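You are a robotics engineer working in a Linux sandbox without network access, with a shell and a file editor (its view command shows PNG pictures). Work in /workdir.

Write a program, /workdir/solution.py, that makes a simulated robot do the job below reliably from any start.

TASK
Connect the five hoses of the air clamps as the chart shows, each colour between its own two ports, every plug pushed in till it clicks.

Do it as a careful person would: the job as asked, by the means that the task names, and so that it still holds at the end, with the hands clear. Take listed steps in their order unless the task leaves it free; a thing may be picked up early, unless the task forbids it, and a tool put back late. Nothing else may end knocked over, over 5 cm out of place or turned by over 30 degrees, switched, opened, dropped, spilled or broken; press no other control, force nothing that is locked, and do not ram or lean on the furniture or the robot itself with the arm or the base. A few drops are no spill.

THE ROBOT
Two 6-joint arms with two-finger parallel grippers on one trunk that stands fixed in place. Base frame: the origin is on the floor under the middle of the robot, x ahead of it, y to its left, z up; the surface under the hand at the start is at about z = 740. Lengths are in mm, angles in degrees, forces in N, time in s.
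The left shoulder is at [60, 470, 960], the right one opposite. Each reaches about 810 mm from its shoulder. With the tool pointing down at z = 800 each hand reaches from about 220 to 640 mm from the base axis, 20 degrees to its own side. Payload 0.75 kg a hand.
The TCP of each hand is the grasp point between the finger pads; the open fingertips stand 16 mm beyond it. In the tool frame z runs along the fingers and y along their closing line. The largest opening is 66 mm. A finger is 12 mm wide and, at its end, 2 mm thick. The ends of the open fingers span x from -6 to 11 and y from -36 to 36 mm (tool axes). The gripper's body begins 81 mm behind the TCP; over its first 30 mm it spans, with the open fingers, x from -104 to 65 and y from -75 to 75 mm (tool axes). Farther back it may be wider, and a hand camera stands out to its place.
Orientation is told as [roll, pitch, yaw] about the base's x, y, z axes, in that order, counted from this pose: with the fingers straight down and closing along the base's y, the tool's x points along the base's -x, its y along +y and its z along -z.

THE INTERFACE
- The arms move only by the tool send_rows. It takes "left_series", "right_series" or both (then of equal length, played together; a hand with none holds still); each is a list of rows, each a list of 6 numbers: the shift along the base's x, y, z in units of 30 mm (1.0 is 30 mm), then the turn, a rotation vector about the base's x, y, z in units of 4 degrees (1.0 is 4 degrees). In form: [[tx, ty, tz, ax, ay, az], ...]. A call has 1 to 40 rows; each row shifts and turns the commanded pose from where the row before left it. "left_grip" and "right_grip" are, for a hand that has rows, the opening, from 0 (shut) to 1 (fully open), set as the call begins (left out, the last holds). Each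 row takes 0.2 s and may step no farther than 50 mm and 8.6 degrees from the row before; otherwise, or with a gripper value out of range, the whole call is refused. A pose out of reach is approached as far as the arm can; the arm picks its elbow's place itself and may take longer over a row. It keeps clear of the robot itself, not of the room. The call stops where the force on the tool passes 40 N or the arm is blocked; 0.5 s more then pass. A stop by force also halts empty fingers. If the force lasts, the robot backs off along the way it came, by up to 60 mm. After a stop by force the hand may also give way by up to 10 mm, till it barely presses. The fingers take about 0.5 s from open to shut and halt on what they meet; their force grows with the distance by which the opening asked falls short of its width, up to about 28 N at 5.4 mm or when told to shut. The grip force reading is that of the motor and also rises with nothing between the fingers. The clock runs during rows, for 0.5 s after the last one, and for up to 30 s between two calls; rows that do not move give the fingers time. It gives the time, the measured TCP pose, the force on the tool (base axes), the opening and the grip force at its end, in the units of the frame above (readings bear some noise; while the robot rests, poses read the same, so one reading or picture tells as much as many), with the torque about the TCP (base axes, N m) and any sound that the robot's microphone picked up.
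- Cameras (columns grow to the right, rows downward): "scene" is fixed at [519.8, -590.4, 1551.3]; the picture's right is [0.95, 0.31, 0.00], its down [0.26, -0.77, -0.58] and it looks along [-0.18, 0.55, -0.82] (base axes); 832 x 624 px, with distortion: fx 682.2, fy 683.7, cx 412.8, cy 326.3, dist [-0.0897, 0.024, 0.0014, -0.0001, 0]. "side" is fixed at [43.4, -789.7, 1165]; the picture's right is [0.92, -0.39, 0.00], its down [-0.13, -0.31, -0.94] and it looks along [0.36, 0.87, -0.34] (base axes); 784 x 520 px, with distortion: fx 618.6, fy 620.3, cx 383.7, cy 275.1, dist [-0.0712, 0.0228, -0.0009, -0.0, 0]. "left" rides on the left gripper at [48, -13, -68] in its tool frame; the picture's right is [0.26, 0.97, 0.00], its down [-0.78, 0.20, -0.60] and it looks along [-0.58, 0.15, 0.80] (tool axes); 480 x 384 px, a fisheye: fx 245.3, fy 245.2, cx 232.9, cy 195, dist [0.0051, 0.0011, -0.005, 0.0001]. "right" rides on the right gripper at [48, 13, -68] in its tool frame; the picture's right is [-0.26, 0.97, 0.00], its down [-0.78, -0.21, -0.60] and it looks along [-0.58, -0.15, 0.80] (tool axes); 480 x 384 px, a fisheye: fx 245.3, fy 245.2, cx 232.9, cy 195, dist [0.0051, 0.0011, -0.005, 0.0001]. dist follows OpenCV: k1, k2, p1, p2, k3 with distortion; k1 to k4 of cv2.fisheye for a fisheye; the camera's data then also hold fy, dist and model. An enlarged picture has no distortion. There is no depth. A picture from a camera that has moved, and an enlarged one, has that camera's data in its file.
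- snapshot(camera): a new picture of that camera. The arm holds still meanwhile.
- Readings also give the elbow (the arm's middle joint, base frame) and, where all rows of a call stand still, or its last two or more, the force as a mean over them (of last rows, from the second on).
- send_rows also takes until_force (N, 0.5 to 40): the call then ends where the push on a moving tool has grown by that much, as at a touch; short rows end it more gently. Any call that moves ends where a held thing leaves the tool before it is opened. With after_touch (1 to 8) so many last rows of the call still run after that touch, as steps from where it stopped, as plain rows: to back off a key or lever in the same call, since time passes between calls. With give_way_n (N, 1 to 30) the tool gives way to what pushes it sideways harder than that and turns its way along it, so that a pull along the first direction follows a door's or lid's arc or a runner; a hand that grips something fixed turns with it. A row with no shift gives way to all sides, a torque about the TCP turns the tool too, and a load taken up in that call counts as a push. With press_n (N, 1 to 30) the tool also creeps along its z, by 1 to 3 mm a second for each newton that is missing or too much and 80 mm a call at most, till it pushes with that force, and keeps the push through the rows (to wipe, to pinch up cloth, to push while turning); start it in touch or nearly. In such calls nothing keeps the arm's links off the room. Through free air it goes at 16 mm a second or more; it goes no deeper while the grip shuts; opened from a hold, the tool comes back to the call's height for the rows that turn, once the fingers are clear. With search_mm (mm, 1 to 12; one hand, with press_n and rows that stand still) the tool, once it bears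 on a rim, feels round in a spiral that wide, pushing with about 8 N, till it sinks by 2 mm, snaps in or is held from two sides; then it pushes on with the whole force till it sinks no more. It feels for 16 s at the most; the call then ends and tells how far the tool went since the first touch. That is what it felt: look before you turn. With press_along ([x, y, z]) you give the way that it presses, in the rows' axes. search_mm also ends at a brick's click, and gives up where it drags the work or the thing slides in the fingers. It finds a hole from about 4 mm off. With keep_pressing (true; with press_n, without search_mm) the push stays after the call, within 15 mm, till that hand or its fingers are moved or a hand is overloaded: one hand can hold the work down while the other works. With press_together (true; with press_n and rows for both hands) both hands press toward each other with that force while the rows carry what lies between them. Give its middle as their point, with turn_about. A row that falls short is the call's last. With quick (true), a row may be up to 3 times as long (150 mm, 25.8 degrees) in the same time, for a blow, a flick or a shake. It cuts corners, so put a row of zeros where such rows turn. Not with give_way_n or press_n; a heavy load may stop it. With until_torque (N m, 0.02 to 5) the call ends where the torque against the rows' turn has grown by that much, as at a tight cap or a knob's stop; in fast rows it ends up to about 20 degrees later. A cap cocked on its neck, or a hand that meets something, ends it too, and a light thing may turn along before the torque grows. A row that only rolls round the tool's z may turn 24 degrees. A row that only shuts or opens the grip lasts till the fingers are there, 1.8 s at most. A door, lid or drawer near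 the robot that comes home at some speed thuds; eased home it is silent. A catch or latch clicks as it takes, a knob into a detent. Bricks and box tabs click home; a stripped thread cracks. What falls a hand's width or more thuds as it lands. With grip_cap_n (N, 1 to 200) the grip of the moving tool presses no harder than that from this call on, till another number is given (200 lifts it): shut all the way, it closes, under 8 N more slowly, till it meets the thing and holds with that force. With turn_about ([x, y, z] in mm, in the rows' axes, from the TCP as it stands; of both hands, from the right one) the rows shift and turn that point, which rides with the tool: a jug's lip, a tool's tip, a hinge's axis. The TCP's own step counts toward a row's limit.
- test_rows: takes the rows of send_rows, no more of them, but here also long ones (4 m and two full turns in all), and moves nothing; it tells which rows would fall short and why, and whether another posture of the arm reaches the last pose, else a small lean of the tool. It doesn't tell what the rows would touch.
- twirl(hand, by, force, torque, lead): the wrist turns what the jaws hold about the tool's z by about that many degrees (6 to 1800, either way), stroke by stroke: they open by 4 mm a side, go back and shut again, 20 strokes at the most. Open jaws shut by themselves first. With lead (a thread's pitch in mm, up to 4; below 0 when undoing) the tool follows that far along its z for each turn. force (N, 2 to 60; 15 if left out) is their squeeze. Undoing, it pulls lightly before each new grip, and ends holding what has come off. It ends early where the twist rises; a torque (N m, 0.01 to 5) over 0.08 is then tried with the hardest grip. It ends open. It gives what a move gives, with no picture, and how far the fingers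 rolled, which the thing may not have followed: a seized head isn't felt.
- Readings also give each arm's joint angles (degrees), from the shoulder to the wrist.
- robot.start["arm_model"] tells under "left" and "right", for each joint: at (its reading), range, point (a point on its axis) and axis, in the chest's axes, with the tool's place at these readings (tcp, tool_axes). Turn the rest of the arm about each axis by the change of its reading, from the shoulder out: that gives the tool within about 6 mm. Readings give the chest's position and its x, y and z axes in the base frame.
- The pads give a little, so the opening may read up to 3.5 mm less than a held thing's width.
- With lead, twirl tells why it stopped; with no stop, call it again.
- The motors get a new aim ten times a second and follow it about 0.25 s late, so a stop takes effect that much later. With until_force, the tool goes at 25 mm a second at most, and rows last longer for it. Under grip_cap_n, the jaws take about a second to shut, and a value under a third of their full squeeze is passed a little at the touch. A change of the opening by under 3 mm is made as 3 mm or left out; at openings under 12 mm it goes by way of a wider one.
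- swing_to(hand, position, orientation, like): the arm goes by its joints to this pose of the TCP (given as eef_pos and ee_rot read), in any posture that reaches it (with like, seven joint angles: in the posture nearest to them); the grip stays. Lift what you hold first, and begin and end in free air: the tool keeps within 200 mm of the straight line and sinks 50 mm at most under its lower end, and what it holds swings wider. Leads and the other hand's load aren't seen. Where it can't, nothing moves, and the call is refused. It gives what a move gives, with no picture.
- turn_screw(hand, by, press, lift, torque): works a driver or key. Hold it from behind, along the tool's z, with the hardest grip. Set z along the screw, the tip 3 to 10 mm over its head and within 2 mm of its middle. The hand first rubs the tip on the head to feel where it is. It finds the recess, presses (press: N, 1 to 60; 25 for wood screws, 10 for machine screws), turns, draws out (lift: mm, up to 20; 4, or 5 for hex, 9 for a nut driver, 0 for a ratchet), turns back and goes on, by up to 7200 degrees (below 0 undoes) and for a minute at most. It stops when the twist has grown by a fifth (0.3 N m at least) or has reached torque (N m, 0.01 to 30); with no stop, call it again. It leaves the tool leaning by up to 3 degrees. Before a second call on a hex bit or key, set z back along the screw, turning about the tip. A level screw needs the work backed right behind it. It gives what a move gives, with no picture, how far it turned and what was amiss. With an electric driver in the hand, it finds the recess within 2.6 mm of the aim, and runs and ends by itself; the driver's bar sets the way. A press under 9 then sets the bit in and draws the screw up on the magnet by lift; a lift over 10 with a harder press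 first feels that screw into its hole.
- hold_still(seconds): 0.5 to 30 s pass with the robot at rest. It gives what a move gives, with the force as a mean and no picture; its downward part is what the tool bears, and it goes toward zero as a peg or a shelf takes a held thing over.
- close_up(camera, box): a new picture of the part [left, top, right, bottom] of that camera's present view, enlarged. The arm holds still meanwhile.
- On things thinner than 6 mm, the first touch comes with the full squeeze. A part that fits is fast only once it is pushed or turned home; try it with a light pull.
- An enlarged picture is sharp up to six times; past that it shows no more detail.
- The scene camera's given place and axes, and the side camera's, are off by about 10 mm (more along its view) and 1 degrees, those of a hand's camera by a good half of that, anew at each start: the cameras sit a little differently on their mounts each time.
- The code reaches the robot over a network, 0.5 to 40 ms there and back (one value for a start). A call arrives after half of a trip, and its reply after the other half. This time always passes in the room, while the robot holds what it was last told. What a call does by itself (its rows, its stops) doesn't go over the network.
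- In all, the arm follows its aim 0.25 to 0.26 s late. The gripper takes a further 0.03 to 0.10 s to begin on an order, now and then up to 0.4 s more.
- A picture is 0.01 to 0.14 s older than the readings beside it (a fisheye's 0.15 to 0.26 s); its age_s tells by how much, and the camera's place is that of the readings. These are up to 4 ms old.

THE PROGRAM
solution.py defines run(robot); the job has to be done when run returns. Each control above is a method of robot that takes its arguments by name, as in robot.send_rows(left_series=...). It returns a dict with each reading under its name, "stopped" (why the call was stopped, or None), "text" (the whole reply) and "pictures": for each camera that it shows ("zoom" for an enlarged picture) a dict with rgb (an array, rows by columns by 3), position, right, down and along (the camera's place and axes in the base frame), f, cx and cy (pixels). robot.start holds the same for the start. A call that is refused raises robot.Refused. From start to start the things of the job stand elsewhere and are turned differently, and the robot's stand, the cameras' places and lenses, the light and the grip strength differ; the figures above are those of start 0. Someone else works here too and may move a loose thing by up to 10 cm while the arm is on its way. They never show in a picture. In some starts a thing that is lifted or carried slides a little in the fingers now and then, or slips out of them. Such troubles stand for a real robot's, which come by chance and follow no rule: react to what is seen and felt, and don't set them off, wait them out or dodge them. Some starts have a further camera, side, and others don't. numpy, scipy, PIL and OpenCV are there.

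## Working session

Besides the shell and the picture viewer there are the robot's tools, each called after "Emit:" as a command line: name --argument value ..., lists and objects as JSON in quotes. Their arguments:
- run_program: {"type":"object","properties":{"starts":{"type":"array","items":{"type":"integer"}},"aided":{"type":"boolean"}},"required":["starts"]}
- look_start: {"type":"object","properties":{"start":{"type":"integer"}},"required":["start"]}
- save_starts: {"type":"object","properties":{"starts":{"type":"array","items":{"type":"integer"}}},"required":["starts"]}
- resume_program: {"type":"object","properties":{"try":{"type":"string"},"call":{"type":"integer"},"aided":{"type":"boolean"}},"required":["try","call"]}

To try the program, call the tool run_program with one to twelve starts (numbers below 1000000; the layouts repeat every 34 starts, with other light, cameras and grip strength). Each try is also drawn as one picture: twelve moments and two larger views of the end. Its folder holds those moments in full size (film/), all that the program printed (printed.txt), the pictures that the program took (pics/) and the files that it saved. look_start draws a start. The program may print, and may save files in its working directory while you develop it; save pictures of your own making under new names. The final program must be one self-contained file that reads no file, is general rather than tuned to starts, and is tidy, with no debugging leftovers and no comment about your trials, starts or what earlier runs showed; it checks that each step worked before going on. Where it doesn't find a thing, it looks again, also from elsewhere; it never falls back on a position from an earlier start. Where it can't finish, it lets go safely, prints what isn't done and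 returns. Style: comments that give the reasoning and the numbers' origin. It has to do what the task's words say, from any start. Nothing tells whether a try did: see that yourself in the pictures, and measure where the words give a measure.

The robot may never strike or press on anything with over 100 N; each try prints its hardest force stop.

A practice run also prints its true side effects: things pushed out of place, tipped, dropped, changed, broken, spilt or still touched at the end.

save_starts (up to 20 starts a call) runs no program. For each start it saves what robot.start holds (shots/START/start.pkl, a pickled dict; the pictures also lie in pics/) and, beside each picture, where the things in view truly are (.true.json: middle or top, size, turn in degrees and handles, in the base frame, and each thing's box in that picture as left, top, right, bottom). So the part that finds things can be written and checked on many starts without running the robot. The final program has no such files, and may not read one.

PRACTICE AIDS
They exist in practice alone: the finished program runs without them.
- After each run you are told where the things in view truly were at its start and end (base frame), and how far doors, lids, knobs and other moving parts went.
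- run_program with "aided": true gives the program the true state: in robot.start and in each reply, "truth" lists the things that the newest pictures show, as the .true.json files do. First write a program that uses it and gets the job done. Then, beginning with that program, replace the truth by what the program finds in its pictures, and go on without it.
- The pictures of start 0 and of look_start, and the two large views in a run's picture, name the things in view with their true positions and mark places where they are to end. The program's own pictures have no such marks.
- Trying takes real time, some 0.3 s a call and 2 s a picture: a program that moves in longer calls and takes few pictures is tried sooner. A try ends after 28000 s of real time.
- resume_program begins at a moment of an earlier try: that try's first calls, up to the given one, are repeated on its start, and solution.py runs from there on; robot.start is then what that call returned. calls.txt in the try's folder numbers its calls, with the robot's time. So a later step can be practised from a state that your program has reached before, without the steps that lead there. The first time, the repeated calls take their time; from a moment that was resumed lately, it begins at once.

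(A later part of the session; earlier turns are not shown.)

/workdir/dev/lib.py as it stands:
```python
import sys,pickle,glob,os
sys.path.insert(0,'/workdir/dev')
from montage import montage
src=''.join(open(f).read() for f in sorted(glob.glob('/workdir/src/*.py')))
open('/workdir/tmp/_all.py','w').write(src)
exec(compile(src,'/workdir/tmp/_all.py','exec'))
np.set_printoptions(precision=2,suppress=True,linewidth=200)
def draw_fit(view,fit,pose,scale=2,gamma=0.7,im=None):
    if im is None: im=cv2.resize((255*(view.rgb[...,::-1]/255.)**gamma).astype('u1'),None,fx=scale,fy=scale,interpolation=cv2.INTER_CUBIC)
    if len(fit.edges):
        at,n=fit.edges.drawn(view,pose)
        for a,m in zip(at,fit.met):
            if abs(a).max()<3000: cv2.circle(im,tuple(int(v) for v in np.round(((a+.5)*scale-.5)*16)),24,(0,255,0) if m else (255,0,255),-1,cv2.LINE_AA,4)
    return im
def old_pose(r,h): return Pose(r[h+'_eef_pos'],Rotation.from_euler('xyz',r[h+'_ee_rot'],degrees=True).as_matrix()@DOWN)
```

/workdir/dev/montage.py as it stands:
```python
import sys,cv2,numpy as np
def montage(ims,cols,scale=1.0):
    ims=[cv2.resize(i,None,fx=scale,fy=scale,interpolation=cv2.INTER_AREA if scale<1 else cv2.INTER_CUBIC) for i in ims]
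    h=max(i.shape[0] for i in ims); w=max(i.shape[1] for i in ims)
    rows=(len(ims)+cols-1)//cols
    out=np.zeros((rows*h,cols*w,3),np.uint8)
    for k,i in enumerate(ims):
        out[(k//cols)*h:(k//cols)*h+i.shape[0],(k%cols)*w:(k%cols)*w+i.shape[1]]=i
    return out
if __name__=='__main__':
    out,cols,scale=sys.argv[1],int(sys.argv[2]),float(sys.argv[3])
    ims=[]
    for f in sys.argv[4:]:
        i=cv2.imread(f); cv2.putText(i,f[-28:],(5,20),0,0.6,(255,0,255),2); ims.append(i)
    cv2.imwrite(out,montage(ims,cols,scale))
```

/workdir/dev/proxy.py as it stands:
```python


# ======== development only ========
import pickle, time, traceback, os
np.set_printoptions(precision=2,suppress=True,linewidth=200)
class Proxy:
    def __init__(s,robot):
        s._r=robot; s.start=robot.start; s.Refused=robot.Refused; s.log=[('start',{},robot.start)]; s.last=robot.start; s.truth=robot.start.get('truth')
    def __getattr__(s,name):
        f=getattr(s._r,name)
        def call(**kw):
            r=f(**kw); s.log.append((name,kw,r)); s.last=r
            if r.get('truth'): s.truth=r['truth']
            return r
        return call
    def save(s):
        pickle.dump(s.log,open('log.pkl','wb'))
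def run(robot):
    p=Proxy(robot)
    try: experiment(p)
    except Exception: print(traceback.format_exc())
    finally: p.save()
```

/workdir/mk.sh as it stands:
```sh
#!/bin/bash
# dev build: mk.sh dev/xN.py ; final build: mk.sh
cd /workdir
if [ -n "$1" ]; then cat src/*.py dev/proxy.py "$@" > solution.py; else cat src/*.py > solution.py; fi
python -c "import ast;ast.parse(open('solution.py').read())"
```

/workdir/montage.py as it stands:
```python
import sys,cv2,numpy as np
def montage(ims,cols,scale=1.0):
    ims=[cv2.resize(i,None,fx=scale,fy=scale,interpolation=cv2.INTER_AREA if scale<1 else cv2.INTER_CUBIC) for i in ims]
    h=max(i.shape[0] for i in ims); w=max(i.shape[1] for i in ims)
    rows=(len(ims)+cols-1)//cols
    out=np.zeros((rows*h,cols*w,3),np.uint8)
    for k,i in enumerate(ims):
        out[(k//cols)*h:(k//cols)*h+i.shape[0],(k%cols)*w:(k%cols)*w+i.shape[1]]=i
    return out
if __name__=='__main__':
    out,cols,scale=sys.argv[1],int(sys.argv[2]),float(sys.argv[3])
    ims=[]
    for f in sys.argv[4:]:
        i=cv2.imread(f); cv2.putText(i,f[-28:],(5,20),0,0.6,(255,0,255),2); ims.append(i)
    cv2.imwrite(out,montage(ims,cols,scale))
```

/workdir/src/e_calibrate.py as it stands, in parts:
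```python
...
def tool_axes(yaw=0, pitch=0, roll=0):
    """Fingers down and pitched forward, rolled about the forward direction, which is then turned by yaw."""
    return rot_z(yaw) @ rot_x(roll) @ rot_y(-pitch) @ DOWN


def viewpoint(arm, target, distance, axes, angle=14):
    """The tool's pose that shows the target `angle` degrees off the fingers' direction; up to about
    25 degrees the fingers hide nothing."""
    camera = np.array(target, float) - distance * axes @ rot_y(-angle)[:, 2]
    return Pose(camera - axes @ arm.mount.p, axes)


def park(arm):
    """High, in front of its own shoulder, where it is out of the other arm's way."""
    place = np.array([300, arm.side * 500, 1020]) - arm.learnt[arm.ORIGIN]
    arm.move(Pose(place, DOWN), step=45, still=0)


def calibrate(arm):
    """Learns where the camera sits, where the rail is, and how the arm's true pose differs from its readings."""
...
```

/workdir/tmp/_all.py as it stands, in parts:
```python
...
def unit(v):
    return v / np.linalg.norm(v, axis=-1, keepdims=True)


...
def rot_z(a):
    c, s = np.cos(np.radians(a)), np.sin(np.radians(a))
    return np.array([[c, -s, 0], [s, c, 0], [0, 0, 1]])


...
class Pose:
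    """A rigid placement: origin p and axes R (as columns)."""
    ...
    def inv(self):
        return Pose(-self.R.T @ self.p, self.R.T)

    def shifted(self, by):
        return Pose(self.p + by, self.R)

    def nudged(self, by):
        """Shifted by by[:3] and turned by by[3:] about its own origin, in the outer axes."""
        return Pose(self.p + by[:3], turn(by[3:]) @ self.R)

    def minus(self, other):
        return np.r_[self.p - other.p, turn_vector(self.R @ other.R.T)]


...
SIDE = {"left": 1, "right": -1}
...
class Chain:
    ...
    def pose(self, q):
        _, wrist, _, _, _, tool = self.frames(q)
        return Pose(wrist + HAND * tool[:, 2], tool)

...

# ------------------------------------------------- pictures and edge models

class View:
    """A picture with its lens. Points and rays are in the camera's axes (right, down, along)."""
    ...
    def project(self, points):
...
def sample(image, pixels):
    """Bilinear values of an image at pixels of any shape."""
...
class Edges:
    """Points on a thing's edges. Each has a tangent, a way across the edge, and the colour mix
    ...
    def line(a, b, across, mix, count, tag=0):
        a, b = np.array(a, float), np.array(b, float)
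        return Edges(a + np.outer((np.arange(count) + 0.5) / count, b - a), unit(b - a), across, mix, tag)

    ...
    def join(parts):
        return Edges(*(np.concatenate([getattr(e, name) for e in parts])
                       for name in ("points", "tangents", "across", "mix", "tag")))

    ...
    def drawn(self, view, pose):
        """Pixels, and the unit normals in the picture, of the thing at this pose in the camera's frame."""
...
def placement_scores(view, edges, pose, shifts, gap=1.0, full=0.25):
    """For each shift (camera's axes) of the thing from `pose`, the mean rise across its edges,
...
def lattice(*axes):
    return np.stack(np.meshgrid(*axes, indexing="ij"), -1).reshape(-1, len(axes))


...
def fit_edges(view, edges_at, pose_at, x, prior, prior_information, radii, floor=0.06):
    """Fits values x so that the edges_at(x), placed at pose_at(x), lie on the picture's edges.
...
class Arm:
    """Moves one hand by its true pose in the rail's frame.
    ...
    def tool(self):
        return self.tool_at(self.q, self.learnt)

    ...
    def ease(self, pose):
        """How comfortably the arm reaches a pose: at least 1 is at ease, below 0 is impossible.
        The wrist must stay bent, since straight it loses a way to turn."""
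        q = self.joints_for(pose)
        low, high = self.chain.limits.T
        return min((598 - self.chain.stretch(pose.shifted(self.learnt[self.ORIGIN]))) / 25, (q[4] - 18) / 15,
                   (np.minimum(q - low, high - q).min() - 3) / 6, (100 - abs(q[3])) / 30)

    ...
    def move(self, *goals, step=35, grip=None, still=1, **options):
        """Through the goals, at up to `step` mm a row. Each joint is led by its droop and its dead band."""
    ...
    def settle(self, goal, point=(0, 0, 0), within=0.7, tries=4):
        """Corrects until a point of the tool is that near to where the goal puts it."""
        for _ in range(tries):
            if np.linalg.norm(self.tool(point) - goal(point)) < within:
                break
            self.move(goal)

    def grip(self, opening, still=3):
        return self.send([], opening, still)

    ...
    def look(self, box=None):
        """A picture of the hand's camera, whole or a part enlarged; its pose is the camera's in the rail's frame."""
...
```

Emit:
run_program --starts '[0,1,2,3]' --aided true

```text
start 0: the program ran to its end; ended at 54 s after 29 calls; force stops 0; side effects: none; picture: runs/009_start0/film.png
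truly, at the start (base frame, mm): green air hose middle [317.0, -69.0, 744.0]; green hose plug middle [308.0, 167.0, 747.0], turned -44.0 degrees; green hose plug middle [327.0, -305.0, 747.0], turned 23.0 degrees; red air hose middle [330.0, 148.0, 744.0]; red hose plug middle [327.0, 384.0, 747.0], turned -35.0 degrees; red hose plug middle [332.0, -88.0, 747.0], turned -88.0 degrees; yellow air hose middle [448.0, -116.0, 744.0]; yellow hose plug middle [485.0, 117.0, 747.0], turned 136.0 degrees; yellow hose plug middle [411.0, -349.0, 747.0], turned 114.0 degrees; blue air hose middle [421.0, 107.0, 746.0]; blue hose plug middle [456.0, 340.0, 747.0], turned 71.0 degrees; blue hose plug middle [375.0, -124.0, 747.0], turned -20.0 degrees; white air hose middle [421.0, 16.0, 745.0]; white hose plug middle [402.0, 251.0, 747.0], turned 4.0 degrees; white hose plug middle [421.0, -219.0, 747.0], turned 178.0 degrees; hose chart middle [693.0, -35.0, 963.0], turned -90.0 degrees
truly, at the end (base frame, mm): green air hose middle [317.0, -69.0, 744.0]; green hose plug middle [308.0, 167.0, 747.0], turned -44.0 degrees; green hose plug middle [327.0, -305.0, 747.0], turned 23.0 degrees; red air hose middle [330.0, 148.0, 744.0]; red hose plug middle [327.0, 384.0, 747.0], turned -35.0 degrees; red hose plug middle [332.0, -88.0, 747.0], turned -88.0 degrees; yellow air hose middle [448.0, -116.0, 744.0]; yellow hose plug middle [485.0, 117.0, 747.0], turned 136.0 degrees; yellow hose plug middle [411.0, -349.0, 747.0], turned 114.0 degrees; blue air hose middle [421.0, 107.0, 746.0]; blue hose plug middle [456.0, 340.0, 747.0], turned 71.0 degrees; blue hose plug middle [375.0, -124.0, 747.0], turned -20.0 degrees; white air hose middle [421.0, 16.0, 745.0]; white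 hose plug middle [402.0, 251.0, 747.0], turned 4.0 degrees; white hose plug middle [421.0, -219.0, 747.0], turned 178.0 degrees; wooden riser middle [335.0, -640.0, 746.0], turned -90.0 degrees
] q [ 47.51  19.35 105.4  -35.09  24.14  48.93] 0.2s
right sight True change [ 0.37 -0.13 -0.11  0.02 -0.11  0.09] tool [-59.32 -79.64 104.35] q [ 55.1   37.06  73.77 -36.31  70.21  98.18] 0.1s
right sight True change [-1.12  1.69  0.06  0.47  0.15  0.1 ] tool [ -32.32 -252.23  102.98] q [ 21.35  12.85 114.05  15.7   29.   -32.99] 0.1s
right sight True change [-0.18 -0.24 -0.17  0.03 -0.   -0.01] tool [ -45.37 -260.46  103.83] q [ 36.05  17.94 105.24 -35.76  52.56  90.93] 0.1s
right sight True change [-0.21 -0.01 -0.08  0.06  0.04  0.01] tool [ -77.   -305.24  149.07] q [ 29.47   1.25 118.37 -28.38  44.96  23.09] 0.1s
right [ -1.37  -0.66  -0.04   4.33  -0.55  -2.62   0.     0.18   0.32   0.05   0.14   0.    -7.02  -2.63  15.68   0.34  -0.02   0.58 505.34 -32.65 782.37] 
 sd [0.26 0.5  0.58 0.24 0.28 0.37 0.01 0.35 0.37 0.33 0.32 0.01 0.23 0.44 0.31 0.22 0.19 0.22 2.39 1.66 2.12]
    [ 2.9  -0.4   2.54  0.13  0.59  0.01]
    [ 0.4  -0.21 -0.15  0.13  0.19  0.03]
    [ 0.03  0.58  0.5  -0.07  0.17 -0.07]
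    [ 0.18 -0.31 -0.08 -0.04  0.13 -0.  ]
    [-0.16  0.14  0.12 -0.05  0.03  0.03]
    [ 0.13 -0.03 -0.03 -0.06 -0.01  0.07]
left sight True change [13.39  2.2  -0.01  1.    0.32 -0.46] tool [-183.24  128.68  170.18] q [ 70.33  14.38 100.45 -42.95  58.33  91.56] 0.5s
left sight True change [ 3.39 -0.01  2.28 -0.35 -0.4  -0.1 ] tool [-48.78  89.35  99.68] q [ 52.44  30.58  88.85 -31.74  30.52  51.57] 0.2s
left sight True change [-1.37 -0.39  0.9  -0.09  0.04 -0.01] tool [-51.43  85.49 101.86] q [ 57.39  49.64  50.79 -31.38  79.24  94.72] 0.1s
left sight True change [-0.25 -0.42 -0.76 -0.15 -0.11  0.04] tool [-17.56 245.55  94.34] q [ 30.19  19.76 105.09   8.05  27.09 -14.49] 0.1s
left sight True change [-1.08  0.21  0.11 -0.07  0.08  0.02] tool [-36.4  268.99  98.1 ] q [ 41.16  25.04  94.76 -31.55  57.02  93.77] 0.1s
left sight True change [ 0.15  0.24 -0.09  0.04  0.    0.02] tool [-62.14 306.05 140.11] q [ 37.04   9.68 108.98 -27.29  47.83  31.87] 0.1s
left [ -0.37  -0.55  -0.53   1.37   1.24  -2.52   0.     0.04   0.25   0.06   0.07   0.     2.47   0.4    0.72   0.4   -0.6   -0.08 502.17 -36.64 785.44] 
 sd [0.25 0.48 0.55 0.24 0.29 0.42 0.01 0.34 0.37 0.34 0.32 0.01 0.3  0.53 0.42 0.2  0.19 0.27 2.34 1.49 2.24]
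    [-0.08  0.04 -0.55 -0.06 -0.04  0.05]
    [-0.11 -0.3   0.16  0.    0.09  0.07]
    [ 0.6  -0.11  0.01  0.08  0.16  0.07]
    [-0.5   0.63  0.29  0.01  0.07 -0.04]
    [0.46 0.1  0.03 0.06 0.06 0.03]
    [-0.22 -0.1  -0.02  0.03 -0.06 -0.03]

start 1: the program ran to its end; ended at 55 s after 29 calls; force stops 0; side effects: none; picture: runs/009_start1/film.png
truly, at the start (base frame, mm): green air hose middle [352.0, -187.0, 744.0]; green hose plug middle [328.0, 48.0, 747.0], turned -41.0 degrees; green hose plug middle [375.0, -422.0, 747.0], turned 26.0 degrees; red air hose middle [368.0, -33.0, 744.0]; red hose plug middle [343.0, 202.0, 747.0], turned -30.0 degrees; red hose plug middle [392.0, -268.0, 747.0], turned -83.0 degrees; yellow air hose middle [438.0, -173.0, 744.0]; yellow hose plug middle [432.0, 63.0, 747.0], turned 157.0 degrees; yellow hose plug middle [444.0, -409.0, 747.0], turned 155.0 degrees; blue air hose middle [459.0, -73.0, 744.0]; blue hose plug middle [441.0, 162.0, 747.0], turned -44.0 degrees; blue hose plug middle [477.0, -308.0, 747.0], turned -28.0 degrees; white air hose middle [518.0, -41.0, 744.0]; white hose plug middle [501.0, 195.0, 747.0], turned -43.0 degrees; white hose plug middle [535.0, -276.0, 747.0], turned 25.0 degrees; hose chart middle [743.0, -85.0, 963.0], turned -90.0 degrees
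truly, at the end (base frame, mm): green air hose middle [352.0, -187.0, 744.0]; green hose plug middle [328.0, 48.0, 747.0], turned -41.0 degrees; green hose plug middle [375.0, -422.0, 747.0], turned 26.0 degrees; red air hose middle [368.0, -33.0, 744.0]; red hose plug middle [343.0, 202.0, 747.0], turned -30.0 degrees; red hose plug middle [392.0, -268.0, 747.0], turned -83.0 degrees; yellow air hose middle [438.0, -173.0, 744.0]; yellow hose plug middle [432.0, 63.0, 747.0], turned 157.0 degrees; yellow hose plug middle [444.0, -409.0, 747.0], turned 155.0 degrees; blue air hose middle [459.0, -73.0, 744.0]; blue hose plug middle [441.0, 162.0, 747.0], turned -44.0 degrees; blue hose plug middle [477.0, -308.0, 747.0], turned -28.0 degrees; white air hose middle [518.0, -41.0, 744.0]; white hose plug middle [501.0, 195.0, 747.0], turned -43.0 degrees; white hose plug middle [535.0, -276.0, 747.0], turned 25.0 degrees; wooden riser middle [385.0, -690.0, 746.0], turned -90.0 degrees
34.63  21.95 103.21 -16.41  18.98  23.68] 0.6s
right sight True change [-0.13  0.5   0.2   0.03 -0.05  0.02] tool [-47.02 -87.98 100.33] q [ 44.14  36.54  75.48 -33.97  64.32  90.36] 0.1s
right sight True change [ 0.21  0.74  0.02  0.37 -0.05  0.15] tool [ -17.43 -242.71   95.4 ] q [ 11.7   21.81 101.55  22.99  35.3  -43.7 ] 0.1s
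right sight True change [-0.12 -0.18 -0.07  0.05 -0.01 -0.04] tool [ -34.68 -270.92   98.58] q [ 23.37  22.46  98.97 -31.25  49.5   79.1 ] 0.1s
right sight True change [ 0.2   0.15  0.14  0.09 -0.03  0.04] tool [ -61.25 -303.95  140.57] q [ 16.7    9.42 109.33 -20.62  42.52   8.49] 0.1s
right [ -0.37  -0.46  -0.15   1.37  -1.05  -2.75   0.     0.2    0.28   0.19   0.26   0.     3.23  -0.42   2.08   0.16  -0.12   0.22 557.49 -83.66 781.8 ] 
 sd [0.24 0.5  0.59 0.23 0.3  0.42 0.01 0.36 0.38 0.32 0.31 0.01 0.33 0.56 0.54 0.21 0.2  0.28 2.08 1.75 2.36]
    [ 2.55 -5.59  3.2   0.56  0.55  0.66]
    [0.53 0.24 0.21 0.17 0.2  0.02]
    [ 0.3  -0.13  0.25  0.05  0.19  0.06]
    [ 0.21 -0.29  0.16  0.07  0.12 -0.01]
    [-0.01  0.27  0.24 -0.09  0.01  0.11]
    [ 0.03 -0.14  0.02 -0.03  0.    0.04]
left sight True change [-33.43   6.07   5.66  -1.45  -0.76   1.58] tool [-230.86  176.78  173.23] q [ 70.17  14.2  101.3  -42.88  57.71  91.63] 0.5s
left sight True change [-2.73 -2.77 -3.78  0.13 -0.04  0.06] tool [-59.32  89.34  90.68] q [ 51.65  42.88  67.9  -24.03  38.47  39.82] 0.2s
left sight True change [-1.19 -0.33 -0.92  0.07  0.02 -0.07] tool [-17.59 249.72  90.56] q [ 31.13  30.81  86.84   7.35  34.13 -15.29] 0.1s
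left sight True change [-0.51  0.3   0.25  0.01  0.02  0.01] tool [-38.84 270.67  94.71] q [ 40.87  37.06  74.11 -26.89  64.66  84.69] 0.1s
left sight True change [ 0.5   0.01 -0.13  0.08 -0.11  0.1 ] tool [-63.62 308.8  136.81] q [ 37.26  21.08  92.38 -23.28  52.88  24.08] 0.1s
left sight True change [-0.38  0.12 -0.21 -0.05 -0.01 -0.14] tool [-41.07 179.38  73.22] q [ 41.59  34.08  87.77 -14.6   23.34  56.95] 0.1s
left [  0.35  -0.47  -0.23  -1.1    0.74   2.61   0.     0.18   0.22   0.11   0.07   0.    -1.59  -2.43  -1.2    0.53  -0.76  -0.4  552.29 -85.03 784.  ] 
 sd [0.23 0.53 0.62 0.23 0.32 0.36 0.01 0.36 0.37 0.34 0.24 0.01 0.31 0.48 0.45 0.2  0.19 0.24 2.29 2.23 2.63]
    [-0.28 -1.03 -0.71  0.05 -0.13  0.07]
    [-0.63 -0.13 -0.2   0.06  0.    0.  ]
    [-0.07  0.41  0.17  0.02  0.06 -0.04]
    [ 0.75 -0.21 -0.27  0.05  0.05  0.03]
    [-0.14 -0.15 -0.11  0.05  0.07 -0.14]
    [-0.1  -0.32  0.21  0.07  0.02  0.08]

start 2: the program ran to its end; ended at 56 s after 31 calls; force stops 0; side effects: none; picture: runs/009_start2/film.png
truly, at the start (base frame, mm): green air hose middle [325.0, -190.0, 744.0]; green hose plug middle [283.0, 42.0, 747.0], turned -37.0 degrees; green hose plug middle [367.0, -422.0, 747.0], turned 31.0 degrees; red air hose middle [349.0, 157.0, 744.0]; red hose plug middle [369.0, 392.0, 747.0], turned -41.0 degrees; red hose plug middle [329.0, -78.0, 747.0], turned -94.0 degrees; yellow air hose middle [386.0, -92.0, 744.0]; yellow hose plug middle [379.0, 144.0, 747.0], turned 156.0 degrees; yellow hose plug middle [392.0, -328.0, 747.0], turned 154.0 degrees; blue air hose middle [465.0, 99.0, 744.0]; blue hose plug middle [453.0, 335.0, 747.0], turned 46.0 degrees; blue hose plug middle [476.0, -137.0,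 747.0], turned 77.0 degrees; white air hose middle [440.0, -11.0, 744.0]; white hose plug middle [434.0, 225.0, 747.0], turned 114.0 degrees; white hose plug middle [432.0, -246.0, 747.0], turned 83.0 degrees; hose chart middle [693.0, -35.0, 963.0], turned -90.0 degrees
truly, at the end (base frame, mm): green air hose middle [325.0, -190.0, 744.0]; green hose plug middle [283.0, 42.0, 747.0], turned -37.0 degrees; green hose plug middle [367.0, -422.0, 747.0], turned 31.0 degrees; red air hose middle [349.0, 157.0, 744.0]; red hose plug middle [369.0, 392.0, 747.0], turned -41.0 degrees; red hose plug middle [329.0, -78.0, 747.0], turned -94.0 degrees; yellow air hose middle [386.0, -92.0, 744.0]; yellow hose plug middle [379.0, 144.0, 747.0], turned 156.0 degrees; yellow hose plug middle [392.0, -328.0, 747.0], turned 154.0 degrees; blue air hose middle [465.0, 99.0, 744.0]; blue hose plug middle [453.0, 335.0, 747.0], turned 46.0 degrees; blue hose plug middle [476.0, -137.0, 747.0], turned 77.0 degrees; white air hose middle [440.0, -11.0, 744.0]; white hose plug middle [434.0, 225.0, 747.0], turned 114.0 degrees; white hose plug middle [432.0, -246.0, 747.0], turned 83.0 degrees; wooden riser middle [335.0, -640.0, 746.0], turned -90.0 degrees
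 0.1s
right sight True change [-0.62  0.65 -0.34  0.16  0.03 -0.01] tool [ -18.36 -244.4    93.6 ] q [ 19.84  14.98 113.05  22.21  25.26 -34.27] 0.1s
right sight True change [-0.17 -0.27 -0.11  0.02 -0.01  0.  ] tool [ -34.75 -267.76   97.04] q [ 32.6   18.21 106.08 -30.76  49.04  89.94] 0.1s
right sight True change [-0.08  0.02  0.02  0.01  0.03 -0.  ] tool [ -63.66 -304.51  138.05] q [ 26.84   3.34 117.85 -23.61  41.86  23.12] 0.1s
right [  0.38  -0.59   0.06  -1.06   1.12  -2.48   0.     0.13   0.3    0.06   0.19   0.     2.29  -1.56   1.87  -0.16  -0.68   0.54 499.29 -36.09 782.76] 
 sd [0.26 0.48 0.56 0.23 0.27 0.41 0.01 0.35 0.38 0.33 0.32 0.01 0.3  0.54 0.48 0.22 0.19 0.26 2.28 1.49 2.08]
    [ 0.34  0.01 -0.05 -0.04 -0.03  0.02]
    [ 0.21  0.02  0.04  0.06  0.14 -0.02]
    [-0.04 -0.03 -0.01  0.08  0.05 -0.04]
    [ 0.02 -0.47  0.05  0.05  0.06  0.07]
    [-0.11  0.02  0.31  0.01  0.05  0.04]
    [-0.06  0.04 -0.03 -0.03 -0.03  0.02]
left sight True change [-35.84  36.     5.28  -1.11  -3.3   -3.4 ] tool [-186.1   106.74  177.1 ] q [ 69.81  14.82 100.52 -43.4   57.96  91.44] 0.7s
left sight True change [-2.25  0.24 -2.78  0.07 -0.44 -0.11] tool [-56.51  88.07  92.71] q [ 50.27  30.77  89.65 -27.23  31.8   48.74] 0.1s
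left sight True change [-0.12 -0.12 -0.34 -0.01 -0.14  0.01] tool [-48.04  93.37  95.06] q [ 54.    48.63  53.45 -26.48  79.29  91.13] 0.1s
left sight True change [ 2.   -0.26  0.78  0.01 -0.12 -0.05] tool [-11.93 245.58  94.4 ] q [ 26.67  21.56 101.93  16.52  31.49 -22.32] 0.1s
left sight True change [-0.12  0.03  0.15 -0.09 -0.06  0.05] tool [-38.7  276.39  91.03] q [ 37.71  25.46  95.18 -26.3   58.55  89.76] 0.1s
left sight True change [ 0.25  0.07 -0.22  0.04 -0.13  0.03] tool [-57.82 308.9  139.16] q [ 33.17  10.79 107.35 -20.98  50.04  25.66] 0.1s
left sight True change [-0.44  0.76 -0.87  0.38  0.05 -0.09] tool [-35.   180.99  71.58] q [ 38.46  24.83 104.66 -15.01  18.19  61.4 ] 0.1s
left [  1.28  -0.19  -0.47  -4.04  -1.99   0.38   0.     0.18   0.16   0.32   0.85   0.     1.62  -4.87  -3.67  -0.83  -0.54   0.04 512.58 -33.66 784.08] 
 sd [0.24 0.46 0.49 0.18 0.23 0.33 0.01 0.34 0.37 0.33 0.21 0.01 0.3  0.49 0.43 0.2  0.18 0.24 2.19 1.75 2.21]
    [ 0.03 -0.1   1.07 -0.03  0.09 -0.02]
    [0.25 0.49 0.19 0.2  0.08 0.04]
    [ 0.71  0.02  0.63  0.1   0.39 -0.06]
    [-0.37  1.07 -0.71  0.12  0.15 -0.21]
    [ 0.86  0.15 -0.54  0.22  0.21 -0.13]
    [-0.08  0.43 -0.26  0.25  0.06 -0.21]
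    [ 0.02 -0.66  0.34  0.03  0.09  0.15]

start 3: the program ran to its end; ended at 54 s after 29 calls; force stops 0; side effects: none; picture: runs/009_start3/film.png
truly, at the start (base frame, mm): green air hose middle [297.0, -147.0, 744.0]; green hose plug middle [300.0, 89.0, 747.0], turned 53.0 degrees; green hose plug middle [296.0, -383.0, 747.0], turned 67.0 degrees; red air hose middle [351.0, 139.0, 744.0]; red hose plug middle [343.0, 375.0, 747.0], turned 50.0 degrees; red hose plug middle [360.0, -97.0, 747.0], turned 93.0 degrees; yellow air hose middle [480.0, -126.0, 744.0]; yellow hose plug middle [478.0, 110.0, 747.0], turned 155.0 degrees; yellow hose plug middle [483.0, -362.0, 747.0], turned 153.0 degrees; blue air hose middle [407.0, 127.0, 746.0]; blue hose plug middle [446.0, 357.0, 747.0], turned -179.0 degrees; blue hose plug middle [315.0, -88.0, 748.0], turned -121.0 degrees; white air hose middle [432.0, -11.0, 744.0]; white hose plug middle [462.0, 223.0, 747.0], turned 81.0 degrees; white hose plug middle [401.0, -245.0, 747.0], turned 44.0 degrees; hose chart middle [693.0, -35.0, 963.0], turned -90.0 degrees
truly, at the end (base frame, mm): green air hose middle [297.0, -147.0, 744.0]; green hose plug middle [300.0, 89.0, 747.0], turned 53.0 degrees; green hose plug middle [296.0, -383.0, 747.0], turned 67.0 degrees; red air hose middle [351.0, 139.0, 744.0]; red hose plug middle [343.0, 375.0, 747.0], turned 50.0 degrees; red hose plug middle [360.0, -97.0, 747.0], turned 93.0 degrees; yellow air hose middle [480.0, -126.0, 744.0]; yellow hose plug middle [478.0, 110.0, 747.0], turned 155.0 degrees; yellow hose plug middle [483.0, -362.0, 747.0], turned 153.0 degrees; blue air hose middle [407.0, 127.0, 746.0]; blue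 hose plug middle [446.0, 357.0, 747.0], turned -179.0 degrees; blue hose plug middle [315.0, -88.0, 748.0], turned -121.0 degrees; white air hose middle [432.0, -11.0, 744.0]; white hose plug middle [462.0, 223.0, 747.0], turned 81.0 degrees; white hose plug middle [401.0, -245.0, 747.0], turned 44.0 degrees; wooden riser middle [335.0, -640.0, 746.0], turned -90.0 degrees
] q [ 45.38  22.78 103.67 -33.69  23.95  45.52] 0.2s
right sight True change [-0.24 -0.69 -0.73 -0.06 -0.21  0.04] tool [-47.77 -88.76  95.72] q [ 52.13  38.03  73.79 -35.35  69.78  93.8 ] 0.1s
right sight True change [ 0.5   0.4   0.19  0.11 -0.05  0.07] tool [ -18.01 -245.27   91.3 ] q [ 20.53  17.67 109.3   18.21  30.98 -36.2 ] 0.1s
right sight True change [ 1.07  0.57 -0.03  0.06 -0.06  0.05] tool [ -35.54 -271.67   91.15] q [ 32.55  20.48 103.83 -33.99  52.78  86.41] 0.1s
right sight True change [-0.96 -0.36 -0.11  0.07  0.11 -0.02] tool [ -62.93 -305.37  137.12] q [ 26.93   5.62 115.24 -26.23  45.39  19.22] 0.1s
right [ -0.83  -0.43  -0.2    2.36  -2.96  -0.15   0.     0.17   0.41   0.11   0.15   0.    -0.2    1.67  -1.16   0.45  -0.11   0.55 514.   -33.47 781.54] 
 sd [0.27 0.51 0.59 0.25 0.29 0.42 0.01 0.36 0.37 0.33 0.33 0.01 0.34 0.55 0.47 0.23 0.2  0.27 2.39 1.75 2.24]
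    [-0.5  -1.24 -0.11  0.23 -0.11  0.09]
    [ 0.39 -0.2  -0.19  0.04  0.12  0.05]
    [0.7  0.13 0.58 0.13 0.22 0.09]
    [ 0.47  0.23 -0.11 -0.01  0.22 -0.05]
    [-0.52 -0.35  0.17 -0.06  0.19 -0.06]
    [-0.65 -0.19  0.23 -0.02 -0.12  0.09]
left sight True change [ 0.12  8.76 -0.24  0.21 -0.44 -1.29] tool [-188.2   122.88  171.17] q [ 70.18  14.3  100.3  -42.5   58.67  90.92] 0.6s
left sight True change [ 2.95  0.96  2.37 -0.67 -0.33  0.14] tool [-45.08  87.78  95.88] q [ 51.42  31.77  87.54 -30.96  31.02  50.05] 0.1s
left sight True change [ 0.02 -0.58  0.37 -0.1  -0.15 -0.06] tool [-46.17  88.78  94.15] q [ 56.17  50.18  51.   -30.78  79.19  93.68] 0.1s
left sight True change [ 1.03 -0.4   0.29 -0.02  0.03 -0.16] tool [-12.48 244.07  88.41] q [ 29.04  21.9  102.93  11.4   28.52 -18.19] 0.1s
left sight True change [-0.27  0.16 -0.08 -0.07 -0.03  0.04] tool [-33.81 272.72  90.63] q [ 39.89  26.21  94.27 -30.87  57.39  92.47] 0.1s
left sight True change [ 0.21 -0.01  0.02 -0.01 -0.07  0.01] tool [-57.45 306.21 134.34] q [ 35.74  11.37 107.69 -26.03  48.45  30.19] 0.1s
left [  0.04  -0.3   -0.14   0.39  -0.68  -1.46   0.     0.17   0.31   0.14   0.25   0.     4.6   -0.77  -6.84  -0.1   -0.6    0.05 504.95 -36.77 780.95] 
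 sd [0.25 0.49 0.55 0.24 0.28 0.43 0.01 0.34 0.37 0.34 0.32 0.01 0.33 0.55 0.49 0.2  0.19 0.28 2.37 1.52 2.24]
    [ 1.66  0.48  1.67 -0.3   0.29  0.02]
    [-0.04 -0.32  0.07 -0.    0.02 -0.07]
    [ 0.49 -0.29  0.48  0.13  0.31  0.1 ]
    [ 0.11  0.47 -0.07 -0.1   0.07  0.06]
    [ 0.74 -0.2   0.21  0.1   0.18  0.03]
    [ 0.19  0.02  0.08  0.04  0.05 -0.05]
```

```bash
cd /workdir && cat >> dev/proxy.py <<'EOF'
_LOG=open('dev.txt','w')
def say(*a):
    print(*a,file=_LOG,flush=True)
def brief(r): return ' | '.join(l for l in r['text'].split('\n') if not any(k in l for k in ('joint angles','elbow','chest','left_' if 'right' in r.get('_h','right') else 'right_')))
def true_origin(robot):
    c=[t for t in robot.start['truth'] if t['name']=='hose chart'][0]['centre']; return np.array([c[0]-190,c[1],780.])
def true_plugs(things,origin,colour):
    hose=[t for t in things if t['name']==colour+' air hose'][0]; out=[]
    for t in things:
        if t['name']==colour+' hose plug':
            c=np.array(t['centre']); e=min(map(np.array,hose['corners']),key=lambda e:np.linalg.norm(e-c)); d=unit(c-e); 
            out.append(Pose(c+12*d-origin+[0,0,.5],rot_z(np.degrees(np.arctan2(d[1],d[0])))))
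    return sorted(out,key=lambda p:p.p[1])
EOF
cat > dev/x2.py <<'EOF'
def experiment(robot):
    arms={h:Arm(robot,h) for h in SIDE}
    O=true_origin(robot)
    park(arms['left']); a=arms['right']; calibrate(a)
    plug=true_plugs(robot.start['truth'],O,'green')[0]
    red=true_plugs(robot.start['truth'],O,'red')[0]
    G=np.array([3.5,0,10.5]); pics=[]
    def grasp(plug,pitch=20,at=-17):
        R=plug.R@tool_axes(0,pitch); return Pose(plug([at,0,0])-R@G,R)
    def pic(tag,box=(130,100,350,300)):
        v=a.look(box); pics.append((tag,robot.last['pictures']['zoom'],v.pose.p,v.pose.R,a.tool.p,a.tool.R,a.opening,robot.last.get('truth'))); return v
    def rep(tag,r): say(tag,'tool',a.tool.p,'cmd-read',a.command.minus(a.chain.pose(a.q)),brief(r))
    for yaw,pitch,roll in ((90,0,0),(0,20,0),(60,-10,0),(150,10,0)):
        p=viewpoint(a,red([-10,0,0]),150,red.R@tool_axes(yaw,pitch,roll),10); say(a.ease(p),p.p)
        if a.ease(p)>0: a.move(p); pic('red',(150,40,310,168))
    g=grasp(plug); say('ease',a.ease(g))
    a.move(g.shifted([0,0,60]),grip=30); pic('hover60')
    a.move(g.shifted([0,0,25])); a.settle(g.shifted([0,0,25])); pic('hover25')
    rep('down',a.move(g,step=8)); say('goal',g.p); a.settle(g); say('settled',a.tool.minus(g)); pic('down')
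    rep('closed',a.grip(0,4)); pic('closed')
    rep('lift',a.move(g.shifted([0,0,70]),step=15)); pic('lifted')
    port=Pose([-16,-300,0]); h=grasp(port)
    rep('front',a.move(h.shifted([-60,0,30]))); pic('front60')
    for d in (30,15,5):
        rep('front',a.move(h.shifted([-d,0,0]),step=10)); say(a.tool.minus(h.shifted([-d,0,0])));v=pic('front%d'%d); 
    pic('z',(170,150,310,262))
    pickle.dump(pics,open('pics.pkl','wb'))
EOF
./mk.sh dev/x2.py
```

```text
(no output)
```

Emit:
run_program --starts '[0]' --aided true

```text
start 0: the program ran to its end; ended at 68 s after 46 calls; force stops 0; side effects: ac green hose b is still touched; picture: runs/010_start0/film.png
truly, at the start (base frame, mm): green air hose middle [317.0, -69.0, 744.0]; green hose plug middle [308.0, 167.0, 747.0], turned -44.0 degrees; green hose plug middle [327.0, -305.0, 747.0], turned 23.0 degrees; red air hose middle [330.0, 148.0, 744.0]; red hose plug middle [327.0, 384.0, 747.0], turned -35.0 degrees; red hose plug middle [332.0, -88.0, 747.0], turned -88.0 degrees; yellow air hose middle [448.0, -116.0, 744.0]; yellow hose plug middle [485.0, 117.0, 747.0], turned 136.0 degrees; yellow hose plug middle [411.0, -349.0, 747.0], turned 114.0 degrees; blue air hose middle [421.0, 107.0, 746.0]; blue hose plug middle [456.0, 340.0, 747.0], turned 71.0 degrees; blue hose plug middle [375.0, -124.0, 747.0], turned -20.0 degrees; white air hose middle [421.0, 16.0, 745.0]; white hose plug middle [402.0, 251.0, 747.0], turned 4.0 degrees; white hose plug middle [421.0, -219.0, 747.0], turned 178.0 degrees; hose chart middle [693.0, -35.0, 963.0], turned -90.0 degrees
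truly, at the end (base frame, mm): green air hose middle [314.0, -201.0, 754.0]; green hose plug middle [268.0, 19.0, 747.0], turned 5.0 degrees; green hose plug middle [468.0, -336.0, 780.0], turned -82.0 degrees; red air hose middle [330.0, 148.0, 744.0]; red hose plug middle [327.0, 384.0, 747.0], turned -35.0 degrees; red hose plug middle [332.0, -88.0, 747.0], turned -88.0 degrees; yellow air hose middle [448.0, -116.0, 744.0]; yellow hose plug middle [485.0, 117.0, 747.0], turned 136.0 degrees; yellow hose plug middle [411.0, -349.0, 747.0], turned 114.0 degrees; blue air hose middle [421.0, 107.0, 746.0]; blue hose plug middle [456.0, 340.0, 747.0], turned 71.0 degrees; blue hose plug middle [375.0, -124.0, 747.0], turned -20.0 degrees; white air hose middle [421.0, 16.0, 745.0]; white hose plug middle [402.0, 251.0, 747.0], turned 4.0 degrees; white hose plug middle [421.0, -219.0, 747.0], turned 178.0 degrees; yellow featherboard middle [432.0, -640.0, 746.0], turned -90.0 degrees
```

```bash
cd /workdir && cat runs/010_start0/dev.txt | cut -c1-420; python - <<'EOF'
import sys; sys.path.insert(0,'dev')
from lib import *
P=pickle.load(open('runs/010_start0/pics.pkl','rb'))
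print([p[0] for p in P])
cv2.imwrite('tmp/a.png',montage([(255*(p[1]['rgb'][...,::-1]/255.)**.75).astype('u1') for p in P],5,0.6))
EOF
```

```text
2.950114517016445 [-156.18  -65.96   61.9 ]
2.220834722504883 [-181.96  -36.64   61.28]
3.072170917027523 [-149.64  -79.98   57.9 ]
1.9804734217899138 [-162.41  -62.04   63.04]
ease 2.0877841687664986
down tool [-176.71 -266.16  -21.79] cmd-read [ 0.89 -1.12  1.15 -0.01 -0.29 -0.24] t: 54.4 | right_eef_pos: [332.7, -299.9, 760.6] | right_ee_rot: [2.3, -22.6, -86.5] | right_wrist_force: [0.6, 0.9, 3.7] | right_moment: [-0.09, 0.1, 0.02] | right_opening: 30.1 | right_finger_force: 0.0 | right joints allow a turn about the tool's z of: [20.0, -320.0]
goal [-176.2  -264.7   -21.44]
settled [ 0.13 -0.26 -0.41 -0.03  0.51 -0.21]
closed tool [-175.86 -263.69  -21.73] cmd-read [ 3.27  2.57  3.05  0.38 -0.57  0.42] t: 56.9 | right_eef_pos: [333.5, -297.7, 760.6] | right_ee_rot: [1.2, -22.6, -86.2] | right_wrist_force: [-2.8, -2.8, 1.4] | right_mean force: [-4.11, -3.15, 1.65] | right_moment: [0.1, -0.12, -0.02] | right_opening: 15.7 | right_finger_force: 27.9 | right joints allow a turn about the tool's z of: [20.0, -320.0]
lift tool [-175.54 -263.06   47.98] cmd-read [ 4.53  6.34 10.42  1.23 -1.26  0.45] t: 59.1 | right_eef_pos: [335.1, -297.8, 831.2] | right_ee_rot: [2.5, -22.7, -86.9] | right_wrist_force: [0.5, -0.9, -6.1] | right_moment: [0.06, -0.11, -0.02] | right_opening: 15.7 | right_finger_force: 27.6 | right joints allow a turn about the tool's z of: [30.0, -310.0]
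front tool [ -92.44 -299.65   44.01] cmd-read [ 4.37  0.34  9.27  0.56 -1.46  0.29] t: 63.2 | right_eef_pos: [412.8, -329.4, 824.5] | right_ee_rot: [-2.0, -20.8, 2.8] | right_wrist_force: [5.0, 3.9, -3.7] | right_moment: [-0.05, 0.09, -0.2] | right_opening: 15.7 | right_finger_force: 28.0 | right joints allow a turn about the tool's z of: [130.0, -220.0]
front tool [ -62.88 -300.41    9.12] cmd-read [ 7.75  1.66  5.61  0.42 -1.22  0.29] t: 65.4 | right_eef_pos: [441.5, -329.1, 789.1] | right_ee_rot: [-2.3, -20.1, 3.3] | right_wrist_force: [-7.1, -1.0, 2.9] | right_moment: [-0.07, 0.1, -0.14] | right_opening: 15.7 | right_finger_force: 28.0 | right joints allow a turn about the tool's z of: [130.0, -220.0]
[ 0.42 -0.41 -1.95 -0.17  0.25  0.26]
front tool [ -49.49 -300.41   10.55] cmd-read [ 6.84  0.94  5.58  0.37 -0.95 -0.07] t: 66.8 | right_eef_pos: [454.9, -329.0, 790.5] | right_ee_rot: [-2.2, -20.5, 2.8] | right_wrist_force: [-7.3, -2.8, 1.5] | right_moment: [0.06, -0.04, -0.07] | right_opening: 15.7 | right_finger_force: 28.4 | right joints allow a turn about the tool's z of: [130.0, -220.0]
[-1.19 -0.41 -0.52 -0.02 -0.13 -0.16]
front tool [ -39.93 -300.52   11.42] cmd-read [ 6.93  0.87  5.84  0.37 -0.98 -0.07] t: 67.9 | right_eef_pos: [464.4, -329.1, 791.3] | right_ee_rot: [-2.1, -20.5, 2.9] | right_wrist_force: [-7.5, -1.6, 2.4] | right_moment: [0.12, -0.11, -0.06] | right_opening: 15.7 | right_finger_force: 28.0 | right joints allow a turn about the tool's z of: [130.0, -210.0]
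[-1.63 -0.52  0.36  0.12 -0.16  0.01]
['red', 'red', 'red', 'red', 'hover60', 'hover25', 'down', 'closed', 'lifted', 'front60', 'front30', 'front15', 'front5', 'z']
```

View /workdir/tmp/a.png

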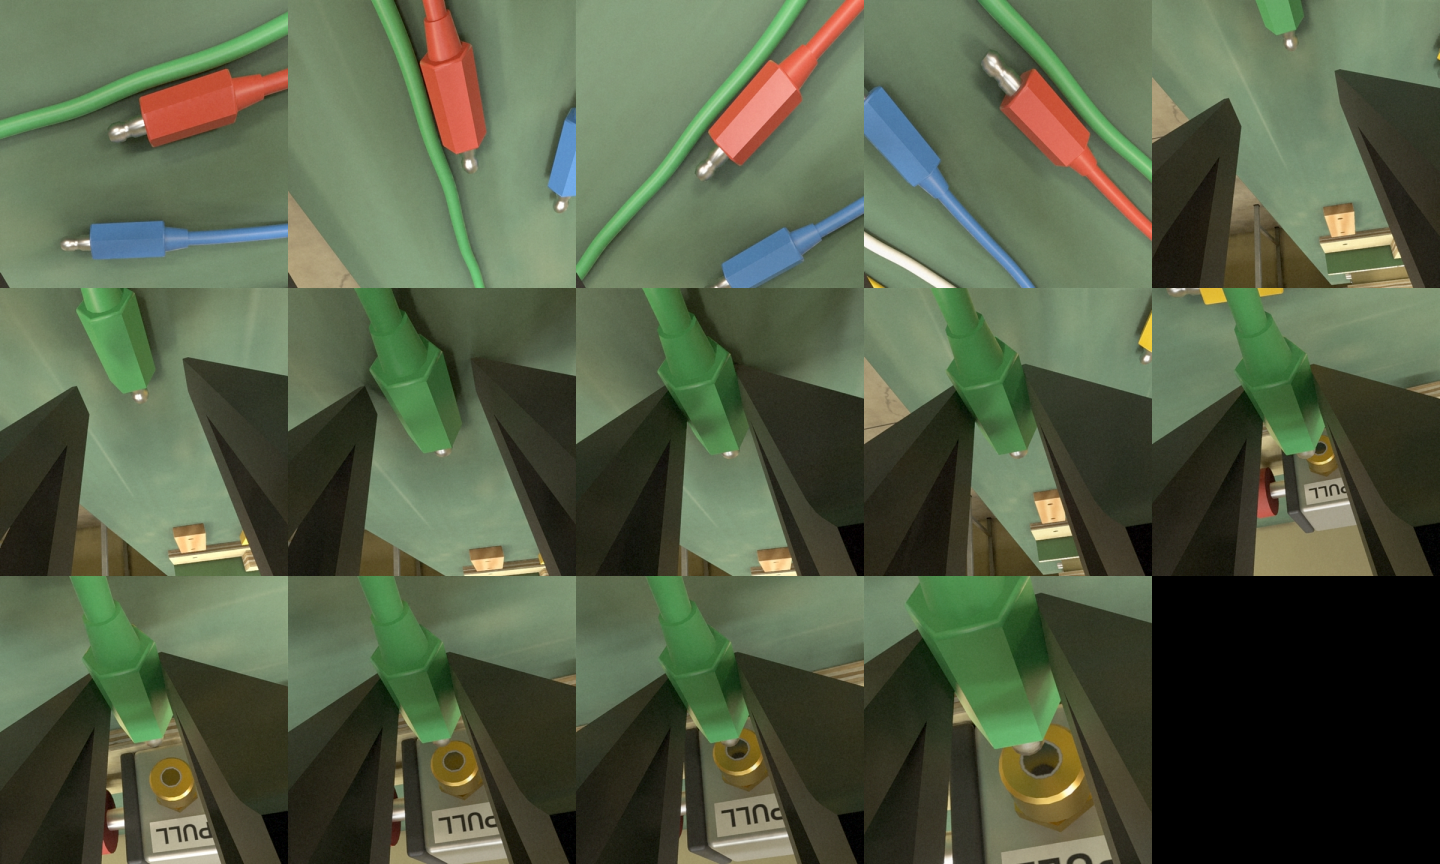

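```bash
cd /workdir && cat > dev/t_plug.py <<'EOF'
from lib import *
from scipy.optimize import least_squares
MIX={'red':(1,-1,0),'green':(-.5,1,-.5),'blue':(-1,0,1),'yellow':(.7,.3,-1),'white':(.5,0,.5)}
def plug_outline(eye,colour,g):
    R,Lb,rb0,rb1,lb,rn,ln=g
    mix=MIX[colour]; parts=[]
    ang=np.radians(np.arange(7)*60); V=np.stack([0*ang,R*np.cos(ang),R*np.sin(ang)],1)
    N=unit(V[:-1]+V[1:]); facing=N@eye-R*.866>0
    back=np.array([-Lb,0,0])
    for k in range(6):
        a,b=facing[k-1],facing[k]
        if a or b:
            parts.append(Edges.line(V[k]+back,V[k],-V[k] if a!=b else np.cross(V[k],[1,0,0]),mix if a!=b else (0,0,0),10,'side' if a!=b else 'crease'))
        for x,end in ((0,eye[0]>0),(-Lb,eye[0]<-Lb)):
            if b or end:
                inward=-N[k] if end else (np.array([-1,0,0]) if x==0 else np.array([1,0,0]))
                parts.append(Edges.line(V[k]+[x,0,0],V[k+1]+[x,0,0],inward,mix if b!=end else (0,0,0),5,'end' if b!=end else 'rim'))
    d=np.hypot(eye[1],eye[2]); e=np.array([0,eye[1],eye[2]])/d; s=np.cross([1,0,0],e)
    for w in (1,-1):
        o=lambda r:r*(w*s*np.sqrt(1-(r/d)**2)+e*r/d)
        parts.append(Edges.line(o(rb0)+[-Lb-2,0,0],o(rb1)+[-Lb-lb+1,0,0],-w*s,mix,5,'boot'))
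    return Edges.join(parts)
if __name__=='__main__':
    P=pickle.load(open('runs/010_start0/pics.pkl','rb'))
    g=np.array([8.66,30,5.5,4.5,10,3.25,16])
    plug=Pose([332-503+0.1,-88+35-12,-32.5],rot_z(-89.5))
    D=[]
    for p in P[:4]:
        v=View(p[1]); cam=Pose(p[2],p[3])
        E=plug_outline(plug.inv()(cam.p),'red',g)
        sh=lattice(np.arange(-10,10,.5),np.arange(-10,10,.5),[0])
        sc=placement_scores(v,E,cam.inv()@plug,sh@cam.R,2); x0=np.r_[sh[sc.argmax()],0,0,0]
        f=fit_edges(v,lambda x:plug_outline(plug.nudged(x).inv()(cam.p),'red',g),lambda x:cam.inv()@plug.nudged(x),x0,x0,np.diag([.01,.01,.1,.1,.1,.1]),(6,4,3,3))
        print(f.x,f.met.mean(),sc.max()); D.append([v,cam,f])
    for it in range(3):
        def res(p):
            out=[]
            for k,(v,cam,f) in enumerate(D):
                E=plug_outline(plug.nudged(f.x0 if hasattr(f,'x0') else f.x).inv()(cam.p),'red',np.r_[p[:4],g[4:]])
                if len(E)!=len(f.seen): continue
                at,n=E.drawn(v,cam.inv()@plug.nudged(p[4+6*k:10+6*k])); out.append(((at-f.seen)*n).sum(1))
            return np.r_[np.concatenate(out),(p[0]-8.66)*100]
        r=least_squares(res,np.r_[g[:4],np.concatenate([d[2].x for d in D])],loss='cauchy',f_scale=.5)
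        g[:4]=r.x[:4]; print(g,r.x[4:].reshape(-1,6),np.median(abs(r.fun)))
        for k,d in enumerate(D):
            v,cam,f=d; x0=r.x[4+6*k:10+6*k]
            d[2]=fit_edges(v,lambda x:plug_outline(plug.nudged(x).inv()(cam.p),'red',g),lambda x:cam.inv()@plug.nudged(x),x0,x0,np.diag([.01,.01,.1,.1,.1,.1]),(3,2))
    ims=[]
    for v,cam,f in D:
        pl=cam.inv()@plug.nudged(f.x); im=draw_fit(v,f,pl,1)
        ims.append(im)
        # rectified view in the plane through the axis facing the camera
        eye=pl.inv().p; e=unit(np.array([0,eye[1],eye[2]])); s=np.cross([1,0,0],e)
        xs=np.arange(-55,25,1/6); ys=np.arange(-12,12,1/6)
        Q=xs[None,:,None]*np.array([1,0,0])+ys[:,None,None]*s
        r=sample(v.rgb,v.project(pl(Q)))[...,::-1].copy()
        for x in range(-50,25,5): cv2.line(r,(int((x+55)*6),0),(int((x+55)*6),20 if x%10 else 30),(255,255,255))
        for y in range(-10,11,1): cv2.line(r,(470 if y%5 else 460,int((y+12)*6)),(480,int((y+12)*6)),(255,255,255))
        ims[-1]=np.vstack([im[100:400],r])
    cv2.imwrite('tmp/a.png',montage(ims,2))
EOF
python dev/t_plug.py
```

```text
[ 0.18 -0.9   1.32  2.33 -0.54  0.38] 0.7625 0.8265124630182982
[-0.2   0.97  2.59  0.12  1.11  0.2 ] 0.7578947368421053 0.8297392874956131
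[ 0.33 -2.24  0.32 -0.25 -0.01  0.06] 0.75 0.8378886222839356
[-0.67 -1.58  1.35  2.04 -0.03  0.51] 0.7894736842105263 0.8334226438873693
[ 8.66 30.64  5.11  4.07 10.    3.25 16.  ] [[ 0.25 -1.03  0.95  1.78 -0.55  0.34]
 [-0.18  0.19  1.4   1.19  0.67  0.01]
 [ 0.34 -2.15 -0.51  1.6  -0.18 -0.  ]
 [-0.7  -1.69  1.38  1.12 -0.04  0.26]] 0.2635612535660059
[ 8.66 31.09  5.06  4.04 10.    3.25 16.  ] [[ 0.18 -1.27  1.39 -0.29 -0.56 -0.02]
 [-0.11 -0.33  0.54  2.06  0.33  0.13]
 [ 0.31 -2.18  0.38  0.27 -0.09 -0.06]
 [-0.64 -1.65  1.03  0.7  -0.14  0.18]] 0.22422103666792811
[ 8.66 31.48  5.09  4.08 10.    3.25 16.  ] [[-0.   -1.62  2.43 -3.32 -0.45 -0.51]
 [-0.03 -0.86 -0.35  2.63 -0.17  0.16]
 [ 0.3  -2.5   1.57 -3.3  -0.12 -0.08]
 [-0.49 -1.5   0.38  0.51 -0.3   0.19]] 0.2165650670936187
```

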